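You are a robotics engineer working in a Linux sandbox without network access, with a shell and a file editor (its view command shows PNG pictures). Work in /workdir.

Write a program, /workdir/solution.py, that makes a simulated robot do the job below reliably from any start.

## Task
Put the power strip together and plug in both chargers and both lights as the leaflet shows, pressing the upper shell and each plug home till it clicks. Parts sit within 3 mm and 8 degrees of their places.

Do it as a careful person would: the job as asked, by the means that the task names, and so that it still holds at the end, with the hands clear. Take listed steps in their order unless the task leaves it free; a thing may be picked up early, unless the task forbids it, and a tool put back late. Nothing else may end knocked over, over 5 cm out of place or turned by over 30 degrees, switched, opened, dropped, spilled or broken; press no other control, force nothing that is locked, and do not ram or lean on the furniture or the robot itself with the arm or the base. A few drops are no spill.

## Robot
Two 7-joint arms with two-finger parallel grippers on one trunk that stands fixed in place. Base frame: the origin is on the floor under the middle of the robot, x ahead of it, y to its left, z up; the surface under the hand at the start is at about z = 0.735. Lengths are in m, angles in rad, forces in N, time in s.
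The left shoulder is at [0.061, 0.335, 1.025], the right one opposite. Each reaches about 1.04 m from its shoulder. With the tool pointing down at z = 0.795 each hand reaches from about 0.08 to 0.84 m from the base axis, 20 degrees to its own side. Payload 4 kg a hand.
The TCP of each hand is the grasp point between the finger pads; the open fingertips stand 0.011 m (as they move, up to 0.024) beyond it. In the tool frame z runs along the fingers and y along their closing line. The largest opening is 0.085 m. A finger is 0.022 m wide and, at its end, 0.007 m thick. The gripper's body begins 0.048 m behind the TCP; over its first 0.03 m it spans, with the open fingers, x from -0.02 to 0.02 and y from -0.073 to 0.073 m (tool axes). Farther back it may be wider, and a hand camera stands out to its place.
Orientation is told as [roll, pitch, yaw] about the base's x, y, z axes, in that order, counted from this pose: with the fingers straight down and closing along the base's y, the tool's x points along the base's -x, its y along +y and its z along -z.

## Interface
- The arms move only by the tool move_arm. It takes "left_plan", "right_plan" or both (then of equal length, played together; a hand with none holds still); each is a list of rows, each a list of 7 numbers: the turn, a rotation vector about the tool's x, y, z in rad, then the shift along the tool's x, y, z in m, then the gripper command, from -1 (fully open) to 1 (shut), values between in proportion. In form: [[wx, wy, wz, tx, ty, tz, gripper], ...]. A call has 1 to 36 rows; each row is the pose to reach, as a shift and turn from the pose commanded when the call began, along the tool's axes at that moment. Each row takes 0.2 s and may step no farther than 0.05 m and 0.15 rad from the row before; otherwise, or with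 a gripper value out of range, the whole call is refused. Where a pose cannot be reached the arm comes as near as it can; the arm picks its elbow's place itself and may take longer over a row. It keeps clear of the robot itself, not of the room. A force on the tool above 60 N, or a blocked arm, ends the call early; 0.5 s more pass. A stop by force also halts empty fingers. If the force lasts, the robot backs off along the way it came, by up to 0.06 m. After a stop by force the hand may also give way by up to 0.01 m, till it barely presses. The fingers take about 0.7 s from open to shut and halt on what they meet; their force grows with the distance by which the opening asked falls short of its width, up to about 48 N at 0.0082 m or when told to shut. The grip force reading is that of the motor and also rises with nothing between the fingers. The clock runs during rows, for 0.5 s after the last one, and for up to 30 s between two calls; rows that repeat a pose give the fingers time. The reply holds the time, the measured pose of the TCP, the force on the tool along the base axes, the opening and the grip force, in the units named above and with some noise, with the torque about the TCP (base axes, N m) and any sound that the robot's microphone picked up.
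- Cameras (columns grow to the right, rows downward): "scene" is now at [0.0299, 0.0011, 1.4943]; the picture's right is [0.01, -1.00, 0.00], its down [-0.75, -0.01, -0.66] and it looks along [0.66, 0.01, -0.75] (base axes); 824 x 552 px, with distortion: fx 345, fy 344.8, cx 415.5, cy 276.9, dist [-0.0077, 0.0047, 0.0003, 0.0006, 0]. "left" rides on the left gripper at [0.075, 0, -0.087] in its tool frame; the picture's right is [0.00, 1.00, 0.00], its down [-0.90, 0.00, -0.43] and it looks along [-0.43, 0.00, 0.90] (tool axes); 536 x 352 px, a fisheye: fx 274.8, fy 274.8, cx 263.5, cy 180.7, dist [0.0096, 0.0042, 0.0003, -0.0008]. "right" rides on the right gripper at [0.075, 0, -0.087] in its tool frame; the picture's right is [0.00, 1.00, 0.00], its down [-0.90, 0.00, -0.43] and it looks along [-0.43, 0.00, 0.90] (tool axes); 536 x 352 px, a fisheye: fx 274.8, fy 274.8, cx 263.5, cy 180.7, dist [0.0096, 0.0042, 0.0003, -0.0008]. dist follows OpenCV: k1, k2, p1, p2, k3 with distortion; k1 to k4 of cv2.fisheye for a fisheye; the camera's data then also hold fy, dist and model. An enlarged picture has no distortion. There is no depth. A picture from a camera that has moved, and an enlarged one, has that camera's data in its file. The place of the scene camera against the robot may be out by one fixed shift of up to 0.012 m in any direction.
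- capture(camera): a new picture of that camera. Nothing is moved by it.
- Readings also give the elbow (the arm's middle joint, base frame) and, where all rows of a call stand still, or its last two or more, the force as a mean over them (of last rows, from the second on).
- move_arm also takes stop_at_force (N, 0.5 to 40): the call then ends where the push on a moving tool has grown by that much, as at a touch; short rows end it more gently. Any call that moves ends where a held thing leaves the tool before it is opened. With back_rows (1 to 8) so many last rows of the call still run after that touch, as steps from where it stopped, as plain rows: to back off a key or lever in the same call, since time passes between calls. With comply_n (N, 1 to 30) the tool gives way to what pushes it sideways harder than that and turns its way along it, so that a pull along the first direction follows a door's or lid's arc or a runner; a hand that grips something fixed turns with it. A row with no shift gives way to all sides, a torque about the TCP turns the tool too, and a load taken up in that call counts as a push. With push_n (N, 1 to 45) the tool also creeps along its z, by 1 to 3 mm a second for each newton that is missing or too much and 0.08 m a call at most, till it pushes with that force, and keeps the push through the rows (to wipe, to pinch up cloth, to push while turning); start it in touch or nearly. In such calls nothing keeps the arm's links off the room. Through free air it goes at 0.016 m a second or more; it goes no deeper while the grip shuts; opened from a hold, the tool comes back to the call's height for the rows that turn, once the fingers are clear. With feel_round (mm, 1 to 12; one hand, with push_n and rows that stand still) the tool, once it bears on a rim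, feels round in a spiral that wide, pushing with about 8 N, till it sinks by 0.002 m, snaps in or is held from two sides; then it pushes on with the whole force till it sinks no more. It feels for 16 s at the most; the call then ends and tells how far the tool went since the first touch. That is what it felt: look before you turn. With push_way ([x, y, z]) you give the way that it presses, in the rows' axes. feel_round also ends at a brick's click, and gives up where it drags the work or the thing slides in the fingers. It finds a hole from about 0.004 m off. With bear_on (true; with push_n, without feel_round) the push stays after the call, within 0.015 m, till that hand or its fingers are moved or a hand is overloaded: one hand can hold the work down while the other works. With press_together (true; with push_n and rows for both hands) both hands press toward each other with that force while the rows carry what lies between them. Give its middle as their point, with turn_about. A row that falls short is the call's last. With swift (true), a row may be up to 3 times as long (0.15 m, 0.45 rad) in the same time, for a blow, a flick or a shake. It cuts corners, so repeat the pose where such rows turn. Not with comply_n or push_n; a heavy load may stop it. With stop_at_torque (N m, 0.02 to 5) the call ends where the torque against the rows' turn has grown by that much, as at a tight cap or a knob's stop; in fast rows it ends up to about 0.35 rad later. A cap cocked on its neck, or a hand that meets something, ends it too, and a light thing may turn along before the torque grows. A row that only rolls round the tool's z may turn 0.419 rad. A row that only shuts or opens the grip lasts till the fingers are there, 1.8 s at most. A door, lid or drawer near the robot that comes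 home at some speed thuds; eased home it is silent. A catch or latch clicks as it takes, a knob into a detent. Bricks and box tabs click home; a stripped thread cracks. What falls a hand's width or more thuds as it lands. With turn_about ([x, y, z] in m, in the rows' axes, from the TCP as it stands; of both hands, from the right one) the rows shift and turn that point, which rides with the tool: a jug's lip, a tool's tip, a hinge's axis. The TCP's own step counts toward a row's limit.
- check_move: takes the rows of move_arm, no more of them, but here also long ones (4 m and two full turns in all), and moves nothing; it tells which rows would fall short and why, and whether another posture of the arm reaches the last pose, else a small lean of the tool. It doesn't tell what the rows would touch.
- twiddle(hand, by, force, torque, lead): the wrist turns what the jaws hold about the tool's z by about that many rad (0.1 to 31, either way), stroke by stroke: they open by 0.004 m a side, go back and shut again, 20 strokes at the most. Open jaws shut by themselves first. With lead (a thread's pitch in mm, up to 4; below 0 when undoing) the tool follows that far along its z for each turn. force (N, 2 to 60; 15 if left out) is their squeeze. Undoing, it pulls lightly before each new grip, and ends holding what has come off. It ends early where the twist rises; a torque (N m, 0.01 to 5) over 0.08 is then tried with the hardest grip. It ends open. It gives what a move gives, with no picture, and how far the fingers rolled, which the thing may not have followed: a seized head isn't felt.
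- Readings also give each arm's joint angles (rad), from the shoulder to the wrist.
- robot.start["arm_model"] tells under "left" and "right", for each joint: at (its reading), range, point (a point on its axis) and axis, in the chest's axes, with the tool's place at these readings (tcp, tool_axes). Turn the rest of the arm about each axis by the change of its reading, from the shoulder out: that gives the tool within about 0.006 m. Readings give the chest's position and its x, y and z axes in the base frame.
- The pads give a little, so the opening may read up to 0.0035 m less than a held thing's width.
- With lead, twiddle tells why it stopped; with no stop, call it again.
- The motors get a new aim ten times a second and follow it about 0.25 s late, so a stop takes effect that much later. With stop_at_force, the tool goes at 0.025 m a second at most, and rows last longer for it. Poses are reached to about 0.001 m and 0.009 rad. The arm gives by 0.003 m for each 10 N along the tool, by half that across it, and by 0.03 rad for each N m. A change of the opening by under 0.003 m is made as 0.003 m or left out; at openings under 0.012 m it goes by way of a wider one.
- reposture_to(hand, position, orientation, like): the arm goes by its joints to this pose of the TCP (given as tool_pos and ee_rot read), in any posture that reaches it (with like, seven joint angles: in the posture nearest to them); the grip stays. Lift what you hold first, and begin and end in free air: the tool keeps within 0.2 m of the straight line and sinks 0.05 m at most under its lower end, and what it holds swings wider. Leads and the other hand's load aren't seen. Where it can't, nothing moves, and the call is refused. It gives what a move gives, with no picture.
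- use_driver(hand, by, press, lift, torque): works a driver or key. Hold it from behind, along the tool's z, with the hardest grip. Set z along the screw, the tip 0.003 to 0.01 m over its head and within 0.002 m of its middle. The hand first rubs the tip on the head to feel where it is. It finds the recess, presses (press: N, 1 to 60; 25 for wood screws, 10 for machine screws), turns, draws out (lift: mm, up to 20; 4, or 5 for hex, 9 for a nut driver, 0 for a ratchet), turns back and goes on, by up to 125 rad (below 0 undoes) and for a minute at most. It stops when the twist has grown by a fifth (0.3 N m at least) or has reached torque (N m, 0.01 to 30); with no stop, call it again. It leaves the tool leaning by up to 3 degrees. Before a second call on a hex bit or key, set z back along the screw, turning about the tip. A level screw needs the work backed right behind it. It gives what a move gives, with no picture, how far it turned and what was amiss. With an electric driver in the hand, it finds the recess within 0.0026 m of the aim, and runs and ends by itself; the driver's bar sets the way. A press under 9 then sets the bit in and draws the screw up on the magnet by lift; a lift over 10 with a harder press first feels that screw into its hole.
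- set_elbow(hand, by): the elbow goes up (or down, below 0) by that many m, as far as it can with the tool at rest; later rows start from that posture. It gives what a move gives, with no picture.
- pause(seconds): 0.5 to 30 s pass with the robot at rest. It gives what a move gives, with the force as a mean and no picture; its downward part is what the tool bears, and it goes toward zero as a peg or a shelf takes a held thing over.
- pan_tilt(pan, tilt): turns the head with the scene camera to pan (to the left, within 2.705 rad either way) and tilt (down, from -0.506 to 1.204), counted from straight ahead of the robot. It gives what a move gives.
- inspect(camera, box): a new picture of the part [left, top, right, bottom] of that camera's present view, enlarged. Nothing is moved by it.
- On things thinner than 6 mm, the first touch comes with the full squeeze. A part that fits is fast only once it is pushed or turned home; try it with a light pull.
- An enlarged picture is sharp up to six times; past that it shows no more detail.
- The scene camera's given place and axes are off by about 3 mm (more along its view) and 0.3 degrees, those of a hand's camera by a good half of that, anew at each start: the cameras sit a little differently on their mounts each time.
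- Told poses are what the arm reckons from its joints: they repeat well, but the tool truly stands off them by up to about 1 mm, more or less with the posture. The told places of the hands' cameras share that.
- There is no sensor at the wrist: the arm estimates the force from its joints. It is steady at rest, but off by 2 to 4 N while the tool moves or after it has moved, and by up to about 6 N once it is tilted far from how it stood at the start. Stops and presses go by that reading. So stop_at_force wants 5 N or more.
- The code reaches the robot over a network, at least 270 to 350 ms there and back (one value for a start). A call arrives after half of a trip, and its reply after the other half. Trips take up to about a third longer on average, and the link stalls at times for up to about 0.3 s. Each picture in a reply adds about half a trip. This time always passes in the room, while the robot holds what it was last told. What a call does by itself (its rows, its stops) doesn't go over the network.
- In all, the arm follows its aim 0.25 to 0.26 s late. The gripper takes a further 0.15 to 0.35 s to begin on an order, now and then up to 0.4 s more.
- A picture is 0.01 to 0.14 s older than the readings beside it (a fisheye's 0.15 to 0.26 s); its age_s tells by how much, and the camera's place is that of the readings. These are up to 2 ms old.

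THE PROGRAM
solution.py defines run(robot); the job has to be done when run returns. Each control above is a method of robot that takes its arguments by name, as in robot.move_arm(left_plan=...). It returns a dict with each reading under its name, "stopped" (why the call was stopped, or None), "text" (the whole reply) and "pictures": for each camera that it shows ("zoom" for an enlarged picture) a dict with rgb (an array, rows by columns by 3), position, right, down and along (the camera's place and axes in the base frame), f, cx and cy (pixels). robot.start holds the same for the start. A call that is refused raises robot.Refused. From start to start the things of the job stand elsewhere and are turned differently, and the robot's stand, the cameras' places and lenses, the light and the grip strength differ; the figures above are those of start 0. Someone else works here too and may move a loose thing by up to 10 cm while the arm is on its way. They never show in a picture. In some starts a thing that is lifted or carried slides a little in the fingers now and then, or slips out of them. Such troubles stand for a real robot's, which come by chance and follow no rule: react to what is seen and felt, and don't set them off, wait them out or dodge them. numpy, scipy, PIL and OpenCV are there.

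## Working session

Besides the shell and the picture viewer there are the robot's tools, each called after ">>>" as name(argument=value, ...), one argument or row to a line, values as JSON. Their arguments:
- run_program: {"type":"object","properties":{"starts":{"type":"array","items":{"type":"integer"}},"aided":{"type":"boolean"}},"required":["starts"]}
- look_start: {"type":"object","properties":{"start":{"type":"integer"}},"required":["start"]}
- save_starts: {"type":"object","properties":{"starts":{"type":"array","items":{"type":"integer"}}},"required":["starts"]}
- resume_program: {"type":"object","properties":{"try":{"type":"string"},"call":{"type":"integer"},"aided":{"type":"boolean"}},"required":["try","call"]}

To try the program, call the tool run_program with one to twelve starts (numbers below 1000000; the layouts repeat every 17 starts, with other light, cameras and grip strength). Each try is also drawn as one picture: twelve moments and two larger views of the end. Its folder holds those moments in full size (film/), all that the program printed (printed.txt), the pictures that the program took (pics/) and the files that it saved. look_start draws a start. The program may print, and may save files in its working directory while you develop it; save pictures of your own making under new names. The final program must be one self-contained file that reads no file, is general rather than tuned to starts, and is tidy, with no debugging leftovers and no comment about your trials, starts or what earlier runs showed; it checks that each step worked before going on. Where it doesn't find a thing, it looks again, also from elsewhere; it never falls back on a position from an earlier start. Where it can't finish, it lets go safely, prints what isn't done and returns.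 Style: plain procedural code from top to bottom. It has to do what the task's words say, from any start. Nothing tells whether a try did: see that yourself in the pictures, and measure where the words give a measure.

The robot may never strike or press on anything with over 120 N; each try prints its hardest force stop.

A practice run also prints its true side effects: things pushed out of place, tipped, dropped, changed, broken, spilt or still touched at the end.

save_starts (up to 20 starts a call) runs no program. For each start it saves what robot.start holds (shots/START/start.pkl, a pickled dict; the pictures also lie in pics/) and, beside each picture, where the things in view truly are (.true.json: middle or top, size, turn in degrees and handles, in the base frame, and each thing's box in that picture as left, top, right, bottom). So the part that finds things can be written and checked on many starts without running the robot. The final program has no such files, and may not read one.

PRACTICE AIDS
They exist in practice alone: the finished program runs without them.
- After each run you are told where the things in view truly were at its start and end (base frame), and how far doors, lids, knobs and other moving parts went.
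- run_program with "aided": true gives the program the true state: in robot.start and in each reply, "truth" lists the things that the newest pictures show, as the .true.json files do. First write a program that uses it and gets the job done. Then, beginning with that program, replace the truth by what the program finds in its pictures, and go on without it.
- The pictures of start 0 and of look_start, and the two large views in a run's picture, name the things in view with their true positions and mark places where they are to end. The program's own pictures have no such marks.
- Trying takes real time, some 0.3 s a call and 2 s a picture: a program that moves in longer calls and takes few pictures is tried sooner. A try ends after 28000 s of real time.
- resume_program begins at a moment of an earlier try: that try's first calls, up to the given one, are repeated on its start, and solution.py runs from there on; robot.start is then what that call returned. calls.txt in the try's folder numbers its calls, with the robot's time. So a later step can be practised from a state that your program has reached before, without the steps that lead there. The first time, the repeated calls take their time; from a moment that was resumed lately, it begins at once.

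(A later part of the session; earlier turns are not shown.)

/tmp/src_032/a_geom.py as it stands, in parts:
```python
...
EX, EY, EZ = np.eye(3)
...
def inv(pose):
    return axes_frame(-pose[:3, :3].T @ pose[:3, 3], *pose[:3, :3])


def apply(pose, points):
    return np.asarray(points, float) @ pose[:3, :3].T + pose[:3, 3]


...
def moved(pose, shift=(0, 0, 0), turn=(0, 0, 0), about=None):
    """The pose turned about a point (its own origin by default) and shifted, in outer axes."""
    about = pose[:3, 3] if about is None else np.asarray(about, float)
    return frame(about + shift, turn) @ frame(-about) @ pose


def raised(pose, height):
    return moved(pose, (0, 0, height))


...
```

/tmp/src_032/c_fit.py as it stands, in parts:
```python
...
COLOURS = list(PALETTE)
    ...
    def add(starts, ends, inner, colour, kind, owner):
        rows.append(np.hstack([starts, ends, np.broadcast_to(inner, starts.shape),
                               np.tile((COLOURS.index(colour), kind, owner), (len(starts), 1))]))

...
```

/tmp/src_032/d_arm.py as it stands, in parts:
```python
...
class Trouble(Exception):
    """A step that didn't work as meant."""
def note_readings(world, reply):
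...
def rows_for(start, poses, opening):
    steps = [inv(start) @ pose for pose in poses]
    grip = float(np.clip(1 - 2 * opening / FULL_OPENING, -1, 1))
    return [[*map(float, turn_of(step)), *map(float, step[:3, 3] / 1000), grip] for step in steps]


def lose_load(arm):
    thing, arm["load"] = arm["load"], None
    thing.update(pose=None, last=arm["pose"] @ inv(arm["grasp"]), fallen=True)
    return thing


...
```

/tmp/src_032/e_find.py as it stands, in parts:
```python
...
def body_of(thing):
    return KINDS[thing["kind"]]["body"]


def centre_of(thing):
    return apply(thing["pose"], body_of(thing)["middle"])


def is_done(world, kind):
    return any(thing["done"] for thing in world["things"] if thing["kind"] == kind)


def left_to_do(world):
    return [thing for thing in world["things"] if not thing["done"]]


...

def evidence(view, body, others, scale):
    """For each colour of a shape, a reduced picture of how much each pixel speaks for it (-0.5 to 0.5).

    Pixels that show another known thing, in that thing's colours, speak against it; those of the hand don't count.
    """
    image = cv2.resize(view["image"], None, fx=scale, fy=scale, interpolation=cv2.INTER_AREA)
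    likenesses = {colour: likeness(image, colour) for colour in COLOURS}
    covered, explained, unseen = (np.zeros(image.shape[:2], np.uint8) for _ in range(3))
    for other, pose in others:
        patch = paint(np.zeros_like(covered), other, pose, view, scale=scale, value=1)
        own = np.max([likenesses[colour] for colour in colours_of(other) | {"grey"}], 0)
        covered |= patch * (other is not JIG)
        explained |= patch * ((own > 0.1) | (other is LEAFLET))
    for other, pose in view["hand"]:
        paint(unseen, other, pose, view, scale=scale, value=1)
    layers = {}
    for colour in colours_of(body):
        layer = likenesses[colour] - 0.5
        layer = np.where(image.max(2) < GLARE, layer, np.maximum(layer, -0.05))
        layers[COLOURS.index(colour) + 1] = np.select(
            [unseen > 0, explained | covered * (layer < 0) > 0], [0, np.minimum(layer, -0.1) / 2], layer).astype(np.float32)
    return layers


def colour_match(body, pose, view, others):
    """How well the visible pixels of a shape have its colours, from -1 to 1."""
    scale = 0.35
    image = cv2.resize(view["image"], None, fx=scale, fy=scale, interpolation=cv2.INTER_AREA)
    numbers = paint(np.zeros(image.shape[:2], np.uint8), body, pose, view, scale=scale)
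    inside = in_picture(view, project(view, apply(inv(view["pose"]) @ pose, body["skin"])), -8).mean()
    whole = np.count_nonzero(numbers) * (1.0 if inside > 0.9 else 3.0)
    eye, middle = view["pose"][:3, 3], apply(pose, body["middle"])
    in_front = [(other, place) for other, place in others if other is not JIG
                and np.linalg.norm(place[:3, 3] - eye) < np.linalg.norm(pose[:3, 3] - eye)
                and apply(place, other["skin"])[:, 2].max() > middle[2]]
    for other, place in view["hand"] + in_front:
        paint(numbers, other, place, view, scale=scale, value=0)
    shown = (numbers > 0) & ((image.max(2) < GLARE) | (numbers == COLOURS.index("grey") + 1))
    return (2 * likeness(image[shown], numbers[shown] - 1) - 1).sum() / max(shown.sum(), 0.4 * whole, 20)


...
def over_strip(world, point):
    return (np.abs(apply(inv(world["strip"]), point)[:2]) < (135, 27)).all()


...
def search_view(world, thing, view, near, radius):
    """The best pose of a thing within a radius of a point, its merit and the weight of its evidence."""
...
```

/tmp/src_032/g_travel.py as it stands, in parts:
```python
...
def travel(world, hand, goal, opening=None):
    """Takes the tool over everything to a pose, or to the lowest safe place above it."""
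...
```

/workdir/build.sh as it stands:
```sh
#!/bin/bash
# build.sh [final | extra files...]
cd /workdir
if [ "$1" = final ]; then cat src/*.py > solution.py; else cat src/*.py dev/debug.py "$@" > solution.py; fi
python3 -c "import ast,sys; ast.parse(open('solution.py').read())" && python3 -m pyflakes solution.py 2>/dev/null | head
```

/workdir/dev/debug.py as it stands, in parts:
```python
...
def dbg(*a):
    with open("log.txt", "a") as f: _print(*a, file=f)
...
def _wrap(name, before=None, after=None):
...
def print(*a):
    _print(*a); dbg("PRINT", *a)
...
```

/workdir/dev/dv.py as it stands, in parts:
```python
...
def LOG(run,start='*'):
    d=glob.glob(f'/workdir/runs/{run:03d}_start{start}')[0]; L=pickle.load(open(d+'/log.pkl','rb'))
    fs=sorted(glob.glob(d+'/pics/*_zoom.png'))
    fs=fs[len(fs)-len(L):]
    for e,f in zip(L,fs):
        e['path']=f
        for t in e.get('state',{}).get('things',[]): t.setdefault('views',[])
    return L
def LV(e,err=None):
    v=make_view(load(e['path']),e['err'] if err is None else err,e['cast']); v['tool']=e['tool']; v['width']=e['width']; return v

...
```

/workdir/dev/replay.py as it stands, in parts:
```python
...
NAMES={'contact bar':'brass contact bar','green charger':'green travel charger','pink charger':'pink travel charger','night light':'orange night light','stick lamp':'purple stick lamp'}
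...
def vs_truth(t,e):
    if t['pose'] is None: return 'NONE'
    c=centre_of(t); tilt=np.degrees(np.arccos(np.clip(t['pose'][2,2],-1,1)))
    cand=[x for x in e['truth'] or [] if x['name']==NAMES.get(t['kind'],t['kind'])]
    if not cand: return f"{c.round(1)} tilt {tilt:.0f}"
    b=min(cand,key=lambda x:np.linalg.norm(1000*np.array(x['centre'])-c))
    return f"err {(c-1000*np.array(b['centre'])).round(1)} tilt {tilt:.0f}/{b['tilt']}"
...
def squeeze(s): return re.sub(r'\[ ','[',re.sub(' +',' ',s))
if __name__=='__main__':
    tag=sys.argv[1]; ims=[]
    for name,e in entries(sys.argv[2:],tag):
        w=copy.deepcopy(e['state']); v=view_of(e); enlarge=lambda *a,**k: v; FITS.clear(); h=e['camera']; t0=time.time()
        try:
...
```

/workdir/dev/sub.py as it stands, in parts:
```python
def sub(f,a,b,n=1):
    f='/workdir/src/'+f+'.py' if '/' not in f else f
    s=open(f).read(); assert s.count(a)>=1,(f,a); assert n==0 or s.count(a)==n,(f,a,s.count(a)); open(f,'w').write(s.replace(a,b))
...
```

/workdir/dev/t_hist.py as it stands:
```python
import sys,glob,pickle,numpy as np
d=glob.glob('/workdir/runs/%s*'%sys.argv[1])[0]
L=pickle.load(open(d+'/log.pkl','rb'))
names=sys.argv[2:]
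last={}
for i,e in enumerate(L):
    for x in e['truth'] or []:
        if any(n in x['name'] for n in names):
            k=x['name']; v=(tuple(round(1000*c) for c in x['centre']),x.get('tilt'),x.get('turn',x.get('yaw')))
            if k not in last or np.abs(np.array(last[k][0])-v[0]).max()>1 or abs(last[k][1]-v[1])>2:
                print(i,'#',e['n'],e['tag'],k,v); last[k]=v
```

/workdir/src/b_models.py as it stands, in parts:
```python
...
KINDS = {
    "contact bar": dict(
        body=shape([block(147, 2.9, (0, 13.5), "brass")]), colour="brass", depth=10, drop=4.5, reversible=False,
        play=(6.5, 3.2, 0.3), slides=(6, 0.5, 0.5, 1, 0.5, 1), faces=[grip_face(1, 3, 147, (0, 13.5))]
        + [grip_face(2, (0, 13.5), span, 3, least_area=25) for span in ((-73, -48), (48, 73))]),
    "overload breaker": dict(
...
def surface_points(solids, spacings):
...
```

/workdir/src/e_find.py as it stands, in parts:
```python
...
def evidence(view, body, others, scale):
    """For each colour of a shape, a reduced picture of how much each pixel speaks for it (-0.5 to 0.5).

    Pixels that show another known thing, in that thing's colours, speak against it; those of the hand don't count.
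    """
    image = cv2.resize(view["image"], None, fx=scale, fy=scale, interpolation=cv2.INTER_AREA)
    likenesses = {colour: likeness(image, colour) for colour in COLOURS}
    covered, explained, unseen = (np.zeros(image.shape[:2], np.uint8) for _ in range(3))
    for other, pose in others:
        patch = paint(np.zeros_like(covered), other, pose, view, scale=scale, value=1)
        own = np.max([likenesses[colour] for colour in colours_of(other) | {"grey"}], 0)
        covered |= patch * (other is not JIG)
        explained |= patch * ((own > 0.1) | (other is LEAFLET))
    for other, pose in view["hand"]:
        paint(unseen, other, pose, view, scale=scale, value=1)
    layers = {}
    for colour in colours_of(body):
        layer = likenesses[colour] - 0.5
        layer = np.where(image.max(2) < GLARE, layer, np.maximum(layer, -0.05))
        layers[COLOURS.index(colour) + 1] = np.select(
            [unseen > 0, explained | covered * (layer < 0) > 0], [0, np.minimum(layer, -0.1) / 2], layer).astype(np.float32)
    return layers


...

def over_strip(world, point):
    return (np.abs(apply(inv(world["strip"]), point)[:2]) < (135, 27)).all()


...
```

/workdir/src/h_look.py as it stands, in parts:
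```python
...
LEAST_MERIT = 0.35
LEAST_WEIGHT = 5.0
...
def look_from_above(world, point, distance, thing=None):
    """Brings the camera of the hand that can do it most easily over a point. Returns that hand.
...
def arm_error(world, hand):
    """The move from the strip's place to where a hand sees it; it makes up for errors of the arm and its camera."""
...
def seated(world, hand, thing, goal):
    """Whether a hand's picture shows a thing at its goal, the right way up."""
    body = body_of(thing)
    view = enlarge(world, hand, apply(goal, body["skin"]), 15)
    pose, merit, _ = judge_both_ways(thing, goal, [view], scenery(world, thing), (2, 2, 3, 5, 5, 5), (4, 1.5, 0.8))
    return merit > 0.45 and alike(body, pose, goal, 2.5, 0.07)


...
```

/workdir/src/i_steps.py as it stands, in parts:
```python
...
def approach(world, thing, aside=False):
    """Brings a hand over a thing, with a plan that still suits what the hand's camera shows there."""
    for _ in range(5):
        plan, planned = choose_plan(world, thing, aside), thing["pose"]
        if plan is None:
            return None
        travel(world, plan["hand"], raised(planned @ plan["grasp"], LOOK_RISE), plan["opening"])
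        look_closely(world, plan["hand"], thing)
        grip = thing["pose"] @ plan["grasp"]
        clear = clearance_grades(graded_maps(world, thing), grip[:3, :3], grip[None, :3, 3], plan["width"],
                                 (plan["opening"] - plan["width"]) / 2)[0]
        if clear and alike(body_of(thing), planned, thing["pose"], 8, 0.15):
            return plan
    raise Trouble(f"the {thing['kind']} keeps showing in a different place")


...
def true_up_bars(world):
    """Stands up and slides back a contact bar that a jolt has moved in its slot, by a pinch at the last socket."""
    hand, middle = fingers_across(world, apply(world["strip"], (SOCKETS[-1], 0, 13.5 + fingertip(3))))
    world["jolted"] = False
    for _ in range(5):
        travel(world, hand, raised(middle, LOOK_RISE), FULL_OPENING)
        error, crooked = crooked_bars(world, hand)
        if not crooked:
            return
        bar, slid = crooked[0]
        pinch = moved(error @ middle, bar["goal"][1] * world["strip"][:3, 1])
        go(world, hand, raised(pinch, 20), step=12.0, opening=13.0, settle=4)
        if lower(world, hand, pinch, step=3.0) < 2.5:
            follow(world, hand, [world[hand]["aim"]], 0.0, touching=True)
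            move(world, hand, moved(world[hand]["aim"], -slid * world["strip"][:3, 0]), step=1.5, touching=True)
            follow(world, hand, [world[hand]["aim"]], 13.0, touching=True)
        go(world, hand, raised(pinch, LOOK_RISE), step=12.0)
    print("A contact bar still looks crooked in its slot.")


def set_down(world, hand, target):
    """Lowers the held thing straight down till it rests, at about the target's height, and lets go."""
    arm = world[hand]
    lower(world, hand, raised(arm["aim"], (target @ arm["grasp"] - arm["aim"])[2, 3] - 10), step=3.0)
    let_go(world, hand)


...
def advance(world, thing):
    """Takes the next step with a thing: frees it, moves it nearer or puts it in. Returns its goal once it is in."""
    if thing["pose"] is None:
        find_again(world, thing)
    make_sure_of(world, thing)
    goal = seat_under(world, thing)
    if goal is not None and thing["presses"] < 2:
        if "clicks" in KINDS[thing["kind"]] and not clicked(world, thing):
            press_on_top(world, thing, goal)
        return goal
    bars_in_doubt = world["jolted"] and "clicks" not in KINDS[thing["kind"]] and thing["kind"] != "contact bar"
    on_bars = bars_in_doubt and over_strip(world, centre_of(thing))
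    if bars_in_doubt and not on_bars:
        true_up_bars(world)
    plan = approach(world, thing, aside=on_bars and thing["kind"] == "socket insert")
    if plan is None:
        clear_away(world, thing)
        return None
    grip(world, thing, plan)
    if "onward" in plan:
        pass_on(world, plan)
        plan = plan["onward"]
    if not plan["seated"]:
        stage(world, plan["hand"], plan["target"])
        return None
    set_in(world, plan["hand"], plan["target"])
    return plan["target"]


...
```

View /tmp/a.png

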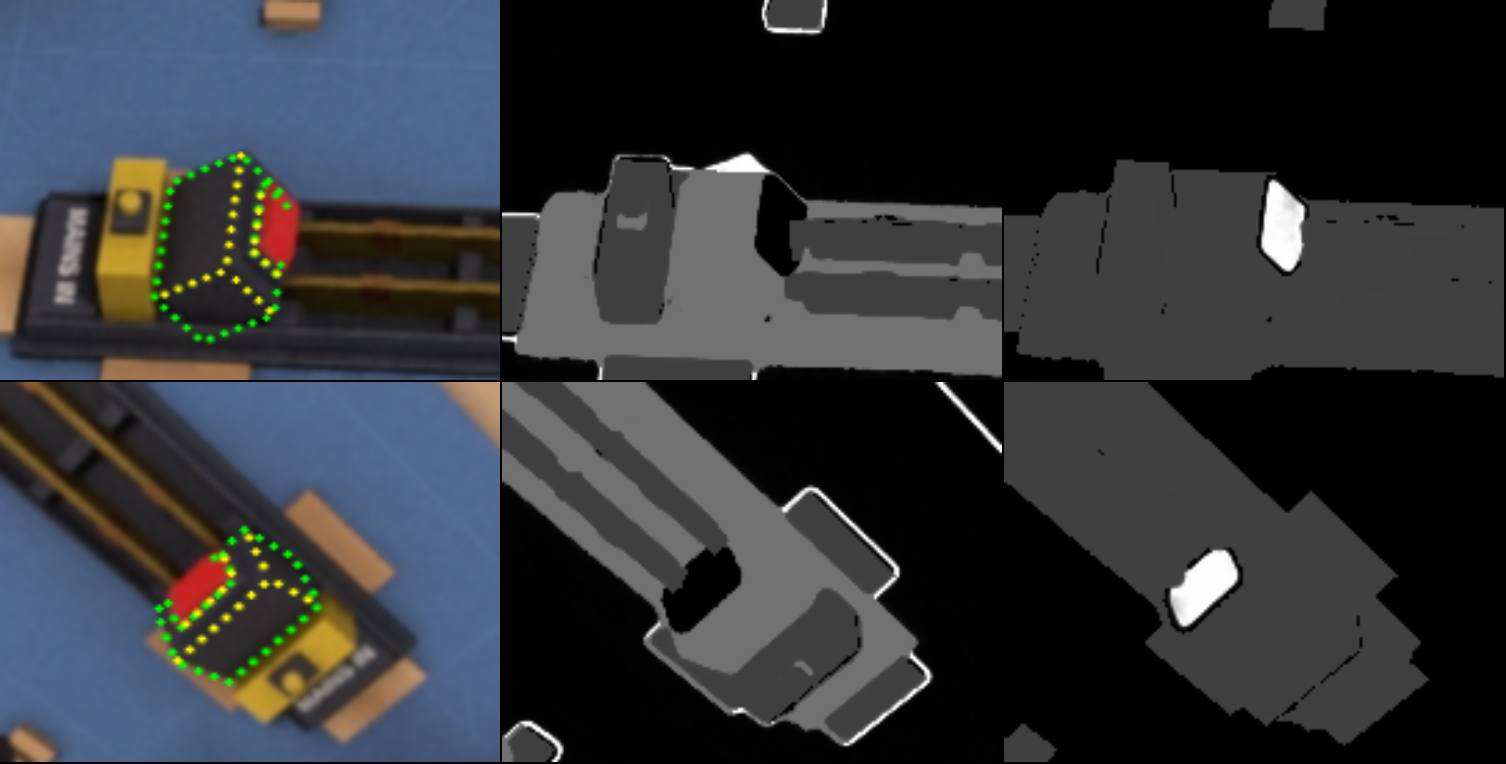

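```bash
cd /workdir && cp -r src /tmp/src_033 && cat > dev/t_lost.py <<'EOF'
# t_lost.py run:start... : replays the searches for lost things (head and hand pictures); one line each
exec(open('/workdir/dev/replay.py').read().split("if __name__")[0])
if os.environ.get('PATCH'): exec(open(os.environ['PATCH']).read())
tot=bad=0; t0=time.time()
for a in sys.argv[1:]:
    p=a.split(':'); L=LOG(int(p[0]),p[1]); seen=set()
    idx=[i for i,e in enumerate(L) if e['tag']=='scene_views'][::2]
    for i in idx[1:]:
        w=copy.deepcopy(L[i]['state']); e=dict(truth=(L[i]['truth'] or [])+(L[i+1]['truth'] or []))
        for t in w['things']:
            t.setdefault('missed',[]); t['missed']=[]
        for t in [t for t in w['things'] if t['pose'] is None and t.get('fallen') and t['kind']!='upper shell']:
            key=(t['kind'],str([(round(200*x['centre'][0]),round(200*x['centre'][1])) for x in e['truth'] if x['name']==NAMES.get(t['kind'],t['kind'])]))
            if key in seen: continue
            seen.add(key)
            vs=[LV(L[j],w['scene']['mount_error']) for j in (i,i+1)]
            finds=[(*search_view(w,t,v,apply(w['strip'],(0,90,15)),560),v) for v in vs]
            pose,merit,weight,v=max(finds,key=lambda f:f[2]); t['pose']=pose if merit>LEAST_MERIT and weight>LEAST_WEIGHT else None
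            s=vs_truth(t,e); m=re.match(r'err \[(.*)\] tilt (\d+)/(\d+)',s); tot+=1
            if not m or np.linalg.norm([float(x) for x in m[1].split()])>12 or abs(int(m[2])-int(m[3]))>20:
                bad+=1; print(squeeze(f"{a}:{i} {t['kind']} {s} {merit:.2f} {weight:.0f}"))
            t['pose']=None
print(tot,'cases',bad,'bad %.0fs'%(time.time()-t0))
EOF
for d in runs/018* runs/019* runs/02[05-9]* runs/03*; do n=$(ls $d/pics 2>/dev/null | wc -l); [ $n -gt 0 ] && grep -q -E "dropped|slipped" $d/log.txt 2>/dev/null && echo -n "$(basename $d | sed 's/^0//; s/_start/:/') "; done
```

```text
25:57 26:40 26:42 26:45 27:58 27:60 27:62 27:64 29:40 29:41 29:44 29:45 30:42 30:43 30:45 30:47 31:63 33:70 33:71 33:72 33:73 33:74 33:75 
```

```bash
cd /workdir && C="25:57 27:58 27:60 27:62 27:64 31:63 33:70 33:71 33:72 33:73 33:74 33:75"; python3 - <<'EOF'
s=open('/workdir/src/e_find.py').read()
i=s.index('def evidence'); j=s.index('def colour_match')
open('/tmp/p1.py','w').write(s[i:j].replace('np.minimum(layer, -0.1) / 2','np.minimum(layer, -0.02) / 2'))
EOF
(python3 dev/t_lost.py $C > /tmp/o0.txt 2>&1 &  PATCH=/tmp/p1.py python3 dev/t_lost.py $C > /tmp/o1.txt 2>&1; wait); cat /tmp/o0.txt; echo; cat /tmp/o1.txt
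```

```text
25:57:26 charging module err [5.5 0.8 -0.6] tilt 2/180 0.75 76
27:60:14 contact bar err [-11.8 0.4 19.8] tilt 40/12 0.78 76
27:60:58 contact bar err [-17.9 0.2 23. ] tilt 9/12 0.59 55
31:63:63 pink charger err [-8.5 2.6 -0.4] tilt 6/180 0.89 55
33:73:29 rocker module NONE 0.00 0
33:74:54 socket insert err [-7.3 5. 8.7] tilt 53/148 0.86 98
33:75:33 charging module err [4.2 -1.1 -1.2] tilt 1/180 0.73 70
33:75:59 socket insert err [8. -1.3 -3.7] tilt 12/167 0.74 76
39 cases 8 bad 155s

25:57:26 charging module err [5.5 0.8 -0.6] tilt 2/180 0.75 76
27:60:14 contact bar err [-11.8 0.4 19.8] tilt 40/12 0.78 76
27:60:26 contact bar err [-8.9 -2.2 8.7] tilt 74/63 0.73 71
27:60:58 contact bar err [-17.9 0.2 23. ] tilt 9/12 0.59 55
31:63:63 pink charger err [-8.5 2.6 -0.4] tilt 6/180 0.89 55
33:73:29 rocker module err [-9.3 -2.8 13.2] tilt 57/57 0.71 33
33:74:54 socket insert err [-7.3 5. 8.7] tilt 53/148 0.86 98
33:75:33 charging module err [4.2 -1.1 -1.2] tilt 1/180 0.73 70
33:75:59 socket insert err [8. -1.3 -3.7] tilt 12/167 0.74 76
39 cases 9 bad 155s
```

```bash
cd /workdir && cat src/f_plan.py; cat dev/sub.py
```

```text
# ---------------------------------------------------------------------------
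# Room for the hand: height maps of what stands on the table, one cell to the millimetre.
# ---------------------------------------------------------------------------

MAP_CORNER = np.array([200.0, -850.0])
MAP_SIZE = np.array([950, 1700])
# Grades of clearance, each as a distance aside and a distance above.
CLEARANCES = ((1, 0.7), (2, 1.5), (4, 2.5), (8, 3.5))


def height_map(world, *without):
    heights = np.full(MAP_SIZE, TABLE_HEIGHT, np.float32)
    for body, pose in [(BOARD, world["strip"])] + scenery(world, *without):
        back = inv(pose)
        ray = np.where(np.abs(back[:3, 2]) < 1e-9, 1e-9, back[:3, 2])
        for solid in body["solids"]:
            corners = apply(pose, solid["middle"] + SIGNS * solid["half"])[:, :2] - MAP_CORNER
            low, high = np.clip([corners.min(0), corners.max(0) + 1], 0, MAP_SIZE).astype(int)
            cells = np.mgrid[low[0]:high[0], low[1]:high[1], 0:1][..., 0].transpose(1, 2, 0) + (*MAP_CORNER, 0)
            starts = apply(back, cells) - solid["middle"]
            a, b = (-solid["half"] - starts) / ray, (solid["half"] - starts) / ray
            enter, leave = np.minimum(a, b).max(-1), np.maximum(a, b).min(-1)
            window = heights[low[0]:high[0], low[1]:high[1]]
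            window[:] = np.where(enter < leave, np.maximum(window, leave), window)
    return heights


def widened(heights, aside, above=0.0):
    return cv2.dilate(heights, cv2.getStructuringElement(cv2.MORPH_ELLIPSE, (2 * aside + 1,) * 2)) + above


def graded_maps(world, *without):
    heights = height_map(world, *without)
    return [widened(heights, *grade) for grade in CLEARANCES]


def map_at(grid, points):
    cells = np.clip(np.rint(points[..., :2] - MAP_CORNER).astype(int), 0, MAP_SIZE - 1)
    return grid[cells[..., 0], cells[..., 1]]


def headroom(heights, points):
    """The least height of points (along the last but one axis) over a map."""
    return (points[..., 2] - map_at(heights, points)).min(-1)


@functools.lru_cache(None)
def hand_points(opening, spread):
    fingers = surface_points(finger_solids(opening, spread), (2.8, 2.8, 5, 5, 7, 7, 9, 9))
    return np.vstack([fingers, HAND_BODY_POINTS])


def underside(points):
    """The lowest of the points over each patch of floor, leaving out those too high to meet anything."""
    points = points[np.argsort(points[:, 2])]
    points = points[(points[:, 2] < points[0, 2] + 85) | (np.abs(points[:, :2]).max(1) > 60)]
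    return points[np.unique(np.rint(points[:, :2] / 2.5) @ (1, 1000), return_index=True)[1]]


def clearance_grades(maps, turn, positions, opening, spread):
    """For a turn of the tool and each of its positions, how many grades of clearance the hand keeps."""
    points, grades = underside(hand_points(opening, spread) @ turn.T), np.zeros(len(positions), int)
    for grade, heights in enumerate(maps):
        alive = np.nonzero(grades == grade)[0]
        grades[alive] += headroom(heights, positions[alive, None] + points) > 0
    return grades


# ---------------------------------------------------------------------------
# Choosing how to grip a part so that the same grip can also put it where it is to go.
# ---------------------------------------------------------------------------

LOOK_RISE = 45.0
MOST_LEAN = np.radians(62)
UPPER_ARM, FOREARM = 420.8, 314.4
MEETING_POINT = (660, 0, 860)
PICK_SPREADS = (7.0, 3.5)
LEAST_WORTH = -8.0
GRADE_WORTH = np.array([-np.inf, -3.5, -1.5, -0.4, 0.0])


def strain(world, hand, turn, positions):
    """What it costs the arm to hold the tool at these positions or a little over them; infinite if it can't."""
    wrists = positions - WRIST_LENGTH * turn[:, 2] - world[hand]["shoulder"]
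    span = np.maximum(np.linalg.norm(wrists, axis=1), np.linalg.norm(wrists + LOOK_RISE * EZ, axis=1))
    along = unit(wrists)
    at_wrist = np.arccos(np.clip((span ** 2 + FOREARM ** 2 - UPPER_ARM ** 2) / (2 * span * FOREARM), -1, 1))
    forearms = np.cos(at_wrist)[:, None] * along - np.sin(at_wrist)[:, None] * unit(EZ - along[:, 2:] * along)
    bend = np.arccos(np.clip(forearms @ turn[:, 2], -1, 1))
    wound = wrist_turn(world, hand, axes_frame(positions.mean(0), *turn.T))[0]
    lean = np.arccos(np.clip(-turn[2, 2], -1, 1))
    cost = (np.maximum(span - 700, 0) / 20) ** 2 + (lean / 0.8) ** 2 + 4 * np.maximum(0.45 - bend, 0)
    cost += 0.1 * abs(wound - 1.5) + 3 * max(0.4 - wound, wound - 5.0, 0) + np.maximum(430 - span, 0) / 40
    return np.where((span < ARM_REACH) & (bend < 1.95) & (0.05 < wound < 5.5), cost, np.inf)


def easiest(world, poses):
    """The hand, and the one of the tool poses, that strain an arm least."""
    options = [(strain(world, hand, pose[:3, :3], pose[None, :3, 3])[0], hand, pose)
               for hand in HANDS for pose in poses]
    cost, hand, pose = min(options, key=lambda option: option[0])
    if np.isinf(cost):
        raise Trouble("neither hand reaches there")
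    return hand, pose


@functools.lru_cache(None)
def holds_of(kind, number, angle):
    """Where the tool can stand on a pair of faces with its fingers at an angle, and how well each place holds."""
    body, face = KINDS[kind]["body"], KINDS[kind]["faces"][number]
    across, first, second = np.eye(3)[(face["axis"] + np.arange(3)) % 3]
    along = np.cos(angle) * first + np.sin(angle) * second
    aside, width = np.cross(across, along), (face["high"] - face["low"]) @ across
    sizes, middle = (face["high"] - face["low"]) * (1 - across), (face["high"] + face["low"]) / 2
    steps = [((np.arange(n) + 0.5) / n - 0.5) * size for n, size in zip(np.maximum(sizes // 1.2, 1), sizes)]
    patch = middle + np.array(list(itertools.product(*steps)))
    steps = [np.linspace(-0.6, 0.6, 13) * max(size, 14) * (size > 0) if size < 100 else np.linspace(-60, 60, 11)
             for size in sizes]
    tips = middle + np.unique(list(itertools.product(*steps)), axis=0)
    depth = (tips @ along)[:, None] - patch @ along
    touch = (np.abs((tips @ aside)[:, None] - patch @ aside) < 11) & (depth > 0) & (depth < 37)
    area = touch.mean(1) * np.prod(sizes + across)
    off = touch @ patch / np.maximum(touch.sum(1), 1)[:, None] - body["middle"]
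    worth = face["worth"] + 1.5 * np.log(np.clip(area, 1, 400) / 100) - np.linalg.norm(off * (1, 1, 0.3), axis=1) / 15
    positions = apply(face["axes"], tips - fingertip(width) * along)
    turn = face["axes"][:3, :3] @ np.array([aside, across, along]).T
    local = (surface_points(body["solids"], [3.5] * 9)[None] - positions[:, None]) @ turn
    in_line = np.abs(local[..., 0]) < 12.5
    under_pad = in_line & (np.abs(local[..., 1]) > width / 2 + 0.5) & (local[..., 2] < fingertip(width) + 1.5)
    in_palm = (np.abs(local[..., 0]) < 22) & (local[..., 2] < -32)
    free = (area > face["least_area"]) & ~(under_pad | in_palm).any(1)
    return turn, positions[free], worth[free], width


def release_spread(width):
    """How far each finger opens to let go; the jaws can't stand at under 12 mm."""
    return max(3.0, (13 - width) / 2)


def can_point(turn):
    """Whether the tool's lean, and the tilt of its closing line, are within bounds."""
    return turn[2, 2] < -np.cos(MOST_LEAN) and abs(turn[2, 1]) < 0.72


def picks_for(world, kind, pose, maps):
    """All the grips with which a hand can take a part at a pose, each with the worth of its holds."""
    picks = []
    for number, angle in itertools.product(range(len(KINDS[kind]["faces"])), np.radians(np.arange(0, 360, 5))):
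        grip, holds, worth, width = holds_of(kind, number, angle)
        if not len(holds) or not can_point(pose[:3, :3] @ grip):
            continue
        starts, spreads = apply(pose, holds), np.maximum(PICK_SPREADS, release_spread(width))
        for grip in (grip, grip * (-1, -1, 1)):
            turn = pose[:3, :3] @ grip
            costs = {hand: strain(world, hand, turn, starts) for hand in HANDS}
            if np.isinf(list(costs.values())).all():
                continue
            room = np.array([GRADE_WORTH[clearance_grades(maps, turn, starts, width, spread)] - 1.2 * index
                             for index, spread in enumerate(spreads)])
            for hand in HANDS:
                total = worth + room.max(0) - costs[hand]
                good = np.isfinite(total)
                if good.any():
                    picks.append(dict(hand=hand, grip=grip, width=width, holds=holds[good], worth=total[good],
                                      pose=pose, openings=width + 2 * spreads[room.argmax(0)[good]]))
    return picks


def plans_for(world, picks, targets, maps, seated, drop=0.0):
    """Ways to put a part at one of the targets with one of the grips that can take it, the best first."""
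    plans = []
    for pick, target in itertools.product(picks, targets):
        hand, width, turn = pick["hand"], pick["width"], target[:3, :3] @ pick["grip"]
        if not can_point(turn):
            continue
        ends = apply(raised(target, drop), pick["holds"])
        total = pick["worth"] - strain(world, hand, turn, ends)
        if np.isfinite(total).any():
            total = total + 0.6 * GRADE_WORTH[clearance_grades(maps, turn, ends, width, release_spread(width))]
        best = total.argmax()
        if np.isfinite(total[best]):
            grasp = axes_frame(pick["holds"][best], *pick["grip"].T)
            winding = [wrist_turn(world, hand, place @ grasp)[0] for place in (pick["pose"], target)]
            plans.append(dict(hand=hand, grasp=grasp, width=width, opening=pick["openings"][best], target=target,
                              seated=seated, worth=total[best] - 0.2 * np.ptp(winding)))
    return sorted(plans, key=lambda plan: -plan["worth"])


def goals_of(world, thing):
    goal = world["strip"] @ frame(thing["goal"])
    return [goal, goal @ frame(turn=(0, 0, np.pi))] if KINDS[thing["kind"]]["reversible"] else [goal]


def free_spots(world, thing, maps):
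    """Places on the board with the most room around them, near the robot and the part rather than far."""
    level = world["strip"][2, 3]
    room = cv2.distanceTransform((np.abs(maps[0] - level - CLEARANCES[0][1]) < 0.5).astype(np.uint8), cv2.DIST_L2, 5)
    open_air = cv2.distanceTransform((maps[0] < level + 6).astype(np.uint8), cv2.DIST_L2, 5)
    cells = np.argwhere(room[::10, ::10] > 34) * 10
    spots = np.c_[cells + MAP_CORNER, np.full(len(cells), level)]
    worth = np.minimum(open_air[tuple(cells.T)], 75) - 0.15 * spots[:, 0] - 0.05 * np.linalg.norm(
        spots - centre_of(thing), axis=1)
    chosen = []
    for spot in spots[np.argsort(-worth)]:
        if all(np.linalg.norm(spot - other) > 70 for other in chosen):
            chosen.append(spot)
    return chosen[:4]


def seating_plans(world, thing, picks, maps):
    return plans_for(world, picks, goals_of(world, thing), maps, True, KINDS[thing["kind"]].get("drop", 0.0))


def staging_plans(world, thing, picks, maps):
    """Ways to move a part to a free spot from which it can be put in its place, the best first."""
    body, spots = body_of(thing), free_spots(world, thing, maps)
    sides = [rest for rest in RESTS + [frame(turn=(0, -QUARTER, 0)), frame(turn=(-QUARTER, 0, 0))]
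             if steady(body, rest)]
    sides.sort(key=lambda rest: -rest[2, :3] @ thing["pose"][2, :3])
    for rest, spot in itertools.product(sides[:5], spots):
        plans, rise = [], np.ptp(apply(rest, body["skin"])[:, 2]) / 2
        for yaw in np.arange(8) * np.pi / 4:
            stage = frame(spot + rise * EZ, (0, 0, yaw)) @ rest @ frame(-body["middle"])
            if headroom(maps[-1], apply(stage, surface_points(body["solids"], [5] * 9))) < -CLEARANCES[-1][1] - 1:
                continue
            there = plans_for(world, picks, [stage], maps, False)[:3]
            onward = there and seating_plans(world, thing, picks_for(world, thing["kind"], stage, maps), maps)
            if onward:
                plans += [dict(plan, worth=plan["worth"] + onward[0]["worth"]) for plan in there]
        if plans:
            return sorted(plans, key=lambda plan: -plan["worth"])
    return []


def passing_plans(world, thing, picks, maps):
    """Ways to lift a long part off its side and pass it to the other hand, which can put it in; the best first."""
    plans = []
    for hand, yaw, swap in itertools.product(HANDS, (-0.5, 0, 0.5), (0, np.pi)):
        place = frame(MEETING_POINT, yaw * EZ) @ frame(turn=SIDE[hand] * np.pi / 4 * EX) @ frame(turn=swap * EZ)
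        gives = plans_for(world, [pick for pick in picks if pick["hand"] == hand], [place], maps, False)[:6]
        takes = gives and seating_plans(
            world, thing, [pick for pick in picks_for(world, thing["kind"], place, maps) if pick["hand"] != hand], maps)
        for give, take in itertools.product(gives, takes[:10]):
            giver, taker = (apply(plan["grasp"], hand_points(round(plan["opening"]), 0.0)) for plan in (give, take))
            gap = KDTree(giver).query(taker)[0].min()
            if gap > 12:
                plans.append(dict(give, onward=take, worth=give["worth"] + take["worth"] + min(gap, 35) / 8))
    return sorted(plans, key=lambda plan: -plan["worth"])


def pushing_pose(world, heights, points, way, distance):
    """The hand, and the pose of its shut fingers, that can best push points along a level way; None if none can."""
    fingers = surface_points(finger_solids(0.0)[:2], (1.2, 1.2))
    fingers, aside = fingers[fingers[:, 2] > fingertip(0) - 16], np.cross(EZ, way)
    back = points[points @ way < (points @ way).min() + 4]
    path, options = np.arange(0, distance + 10, 3)[:, None, None] * way, []
    for hand, quarters, lean in itertools.product(HANDS, range(4), (0, 0.3, 0.6)):
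        outward = unit((back[0] - world[hand]["shoulder"]) * (1, 1, 0))
        turn = tool_pose((0, 0, 0), np.arctan2(way[1], way[0]) + quarters * QUARTER,
                         lean * np.cross(outward, EZ))[:3, :3]
        tips, low = fingers @ turn.T, underside(hand_points(0, 0.0) @ turn.T)
        for offset in range(-12, 13, 2):
            start = back.mean(0) + offset * aside - fingertip(0) * turn[:, 2]
            start -= way * (((start + tips) @ way).max() - (back @ way).min() + 4)
            start[2] -= headroom(heights, (start + low + path).reshape(-1, 3))
            gaps = KDTree((start + tips) @ np.c_[aside, EZ]).query(back @ np.c_[aside, EZ])[0]
            cost = strain(world, hand, turn, start + path[[0, -1], 0]).max() - 8 * min(0.5, (gaps < 1).mean())
            if (gaps < 1).mean() > 0.15 and np.isfinite(cost):
                options.append((cost + abs(offset) / 20, hand, axes_frame(start, *turn.T)))
    return min(options, key=lambda option: option[0])[1:] if options else None


def pushing_plan(world, thing):
    """The shortest push along one of a thing's level axes after which it can be gripped: hand, pose and shift."""
    heights, maps, pose = height_map(world, thing), graded_maps(world, thing), thing["pose"]
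    points = apply(pose, surface_points(body_of(thing)["solids"], [1.5] * 9))
    core = points[np.linalg.norm(points - centre_of(thing), axis=1) < 25]
    ways = [sign * unit(axis * (1, 1, 0)) for axis in pose[:3, :3].T if abs(axis[2]) < 0.5 for sign in (1, -1)]
    for distance, way in itertools.product(range(20, 130, 15), ways):
        free = min(headroom(heights, points + part * way) for part in range(0, distance + 10, 4))
        borne = headroom(heights, core + (distance + 10) * way) < headroom(heights, core) + 3
        if free > min(0, headroom(heights, points)) - 2.5 and borne and any(
                pick["worth"].max() > LEAST_WORTH for pick in picks_for(
                    world, thing["kind"], moved(pose, (distance - 8) * way), maps)):
            pusher = pushing_pose(world, widened(heights, 2, 1.0), points, way, distance)
            if pusher:
                return (*pusher, distance * way)
    raise Trouble(f"there is no way to grip the {thing['kind']}")


def steady(body, rest):
    """Whether a shape can stand in an attitude: low enough, and on a base that isn't narrow."""
    points = apply(rest, body["skin"])
    base = points[points[:, 2] < points[:, 2].min() + 1.5]
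    return np.ptp(base[:, :2], axis=0).min() > 0.3 * np.ptp(points[:, 2])
def sub(f,a,b,n=1):
    f='/workdir/src/'+f+'.py' if '/' not in f else f
    s=open(f).read(); assert s.count(a)>=1,(f,a); assert n==0 or s.count(a)==n,(f,a,s.count(a)); open(f,'w').write(s.replace(a,b))
def redef(f,name,text):
    import re
    f='/workdir/src/'+f+'.py'; s=open(f).read()
    m=re.search(r'^def '+name+r'\(.*?(?=\n\n\n|\n*\Z)',s,re.S|re.M); assert m,(f,name)
    open(f,'w').write(s[:m.start()]+text.strip('\n')+s[m.end():])
```

```bash
cd /workdir && python3 - <<'EOF'
exec(open('dev/sub.py').read())
sub('e_find','''        layers[COLOURS.index(colour) + 1] = np.select(
            [unseen > 0, explained | covered * (layer < 0) > 0], [0, np.minimum(layer, -0.1) / 2], layer).astype(np.float32)
''','''        layer = np.where(explained | covered * (layer < 0), np.minimum(layer, -0.02) / 2, layer)
        layers[COLOURS.index(colour) + 1] = np.where(unseen, 0, layer).astype(np.float32)
''')
sub('e_find','''    return (np.abs(apply(inv(world["strip"]), point)[:2]) < (135, 27)).all()''','''    return (np.abs(apply(inv(world["strip"]), points)[..., :2]) < (135, 27)).all(-1).any()''')
sub('e_find','def over_strip(world, point):','def over_strip(world, points):')
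sub('i_steps','''    world["jolted"] = False
    for _ in range(5):
        travel(world, hand, raised(middle''','''    for _ in range(5):
        travel(world, hand, raised(middle''')
sub('i_steps','''def set_down(world, hand, target):''','''def check_strip(world):
    """Looks over the open strip after a jolt. A module that isn't seen in its seat is to do again."""
    modules = [thing for thing in world["things"] if thing["done"] and thing["kind"] != "contact bar"]
    if modules:
        hand = look_from_above(world, apply(world["strip"], (0, 0, 15)), 210)
        error = arm_error(world, hand)
        for thing in modules:
            if not seated(world, hand, thing, error @ thing["pose"]):
                thing.update(done=False, flat=False, fallen=True, views=[], presses=0)
    if any(thing["kind"] == "socket insert" for thing in left_to_do(world)):
        true_up_bars(world)
    world["jolted"] = False


def set_down(world, hand, target):''')
sub('i_steps','''    bars_in_doubt = world["jolted"] and "clicks" not in KINDS[thing["kind"]] and thing["kind"] != "contact bar"
    on_bars = bars_in_doubt and over_strip(world, centre_of(thing))
    if bars_in_doubt and not on_bars:
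        true_up_bars(world)
    plan = approach(world, thing, aside=on_bars and thing["kind"] == "socket insert")
    if plan is None:
''','''    in_doubt = world["jolted"] and thing["kind"] != "contact bar" and not is_done(world, "upper shell")
    if in_doubt and not over_strip(world, apply(thing["pose"], body_of(thing)["skin"])):
        check_strip(world)
    if thing is not left_to_do(world)[0]:
        return None
    in_the_way = in_doubt and world["jolted"] and thing["kind"] in ("socket insert", "upper shell")
    plan = in_the_way and approach(world, thing, aside=True) or approach(world, thing)
    if plan is None:
''')
EOF
sed -n 60,131p src/a_geom.py
```

```text
# ---------------------------------------------------------------------------
# Shapes: solids (boxes and cylinders, sharp or rounded) and lines drawn on them.
# ---------------------------------------------------------------------------

SIGNS = np.array(list(itertools.product((-1, 1), repeat=3)), float)
CREASE, BORDER, HOLE = range(3)


def block(x, y, z, colour=None, radius=0.0, round_section=False):
    """A solid; x and y are a width about zero or a span, z is a span. Without a colour it isn't looked for."""
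    spans = np.array([(-s / 2, s / 2) if np.isscalar(s) else sorted(s) for s in (x, y, z)], float)
    middle, half = spans.mean(1), (spans[:, 1] - spans[:, 0]) / 2
    if round_section:
        around, up = np.meshgrid(np.linspace(0, 2 * np.pi, 40, endpoint=False), np.linspace(0, QUARTER, 7))
        out = half[0] - radius + radius * np.cos(up)
        cap = np.stack([out * np.cos(around), out * np.sin(around), half[2] - radius + radius * np.sin(up)], -1)
        skin = np.vstack([cap.reshape(-1, 3), cap.reshape(-1, 3) * (1, 1, -1)])
    elif radius:
        around, up = np.meshgrid(np.linspace(0, QUARTER, 6), np.linspace(0, QUARTER, 6))
        ball = np.stack([np.cos(up) * np.cos(around), np.cos(up) * np.sin(around), np.sin(up)], -1).reshape(-1, 3)
        skin = (SIGNS[:, None] * (half - radius + radius * ball)).reshape(-1, 3)
    else:
        skin = SIGNS * half
    return dict(middle=middle, half=half, radius=radius, round=round_section, colour=colour, skin=skin + middle)


def rectangle(x, y, z, length, width):
    return np.array([(x + i * length / 2, y + j * width / 2, z) for i, j in ((-1, -1), (1, -1), (1, 1), (-1, 1))])


def circle(x, y, z, radius):
    return np.array([(x + radius * np.cos(a), y + radius * np.sin(a), z) for a in np.arange(20) * np.pi / 10])


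def shape(solids, holes=(), even=True):
    """Holes are closed lines on top, each with the colour around it. An even shape looks the same end for end."""
    skin = np.vstack([solid["skin"] for solid in solids])
    return dict(solids=solids, holes=holes, even=even, skin=skin, middle=(skin.min(0) + skin.max(0)) / 2)


def distance_to(body, pose, points):
    """Signed distance of points from a shape that stands at a pose."""
    local = apply(inv(pose), points)
    least = np.full(local.shape[:-1], np.inf)
    for solid in body["solids"]:
        over = np.abs(local - solid["middle"])
        half = solid["half"]
        if solid["round"]:
            over, half = np.stack([np.hypot(over[..., 0], over[..., 1]), over[..., 2]], -1), half[1:]
        over = over - half + solid["radius"]
        gap = np.linalg.norm(np.maximum(over, 0), axis=-1) + np.minimum(over.max(-1), 0) - solid["radius"]
        least = np.minimum(least, gap)
    return least


def hidden_by(body, pose, eye, points, owner=None, grow=-0.25):
    """Which points the shape hides from the eye; a point is never hidden by the solid that owns it."""
    back = inv(pose)
    eye = apply(back, eye)
    ray = apply(back, points) - eye
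    ray[np.abs(ray) < 1e-9] = 1e-9
    hidden = np.zeros(len(points), bool)
    for index, solid in enumerate(body["solids"]):
        half = solid["half"] + grow - 0.1 * solid["radius"]
        a, b = (solid["middle"] - half - eye) / ray, (solid["middle"] + half - eye) / ray
        enter, leave = np.minimum(a, b).max(1), np.maximum(a, b).min(1)
        hit = (enter < leave) & (enter < 1) & (leave > 0)
        hidden |= hit if owner is None else hit & (owner != index)
    return hidden
```

```bash
cd /workdir && python3 - <<'EOF'
exec(open('dev/sub.py').read())
sub('i_steps','''    if in_doubt and not over_strip(world, apply(thing["pose"], body_of(thing)["skin"])):''','''    if in_doubt and not over_strip(world, apply(thing["pose"], surface_points(body_of(thing)["solids"], [8] * 9))):''')
EOF
cat > dev/x_knock.py <<'EOF'

# ---- practice only: checks the strip often, and drops the upper shell on it ----
_advance0 = advance
def advance(world, thing):
    if thing["kind"] in ("charging module", "upper shell") and thing["tries"] == 1: world["jolted"] = True
    return _advance0(world, thing)
_set_in0 = set_in
def set_in(world, hand, goal):
    arm = world[hand]; t = arm["load"]
    if t["kind"] == "upper shell" and not t.get("injected"):
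        t["injected"] = 1
        dice = np.random.default_rng(int(world["robot"].start["pictures"]["scene"]["rgb"].sum()))
        shift = np.array([dice.uniform(-25, 25), dice.uniform(-40, 40), 55])
        travel(world, hand, moved(moved(goal, turn=dice.uniform(-0.3, 0.3) * EZ) @ arm["grasp"], shift))
        note_readings(world, world["robot"].move_arm(**{hand + "_plan": rows_for(arm["aim"], [arm["aim"]] * 4, arm["width"] + 14)}))
        arm.update(aim=arm["pose"], opening=arm["width"])
        dbg("INJECT", t["kind"], shift.round())
        raise Trouble(f"the {lose_load(arm)['kind']} was dropped for practice")
    return _set_in0(world, hand, goal)
_wrap("check_strip", before=lambda w: dbg("  CHECK"), after=lambda r, dt, w: dbg("  CHECKED next:", left_to_do(w)[0]["kind"]))
EOF
./build.sh dev/x_knock.py
```

```text
(no output)
```

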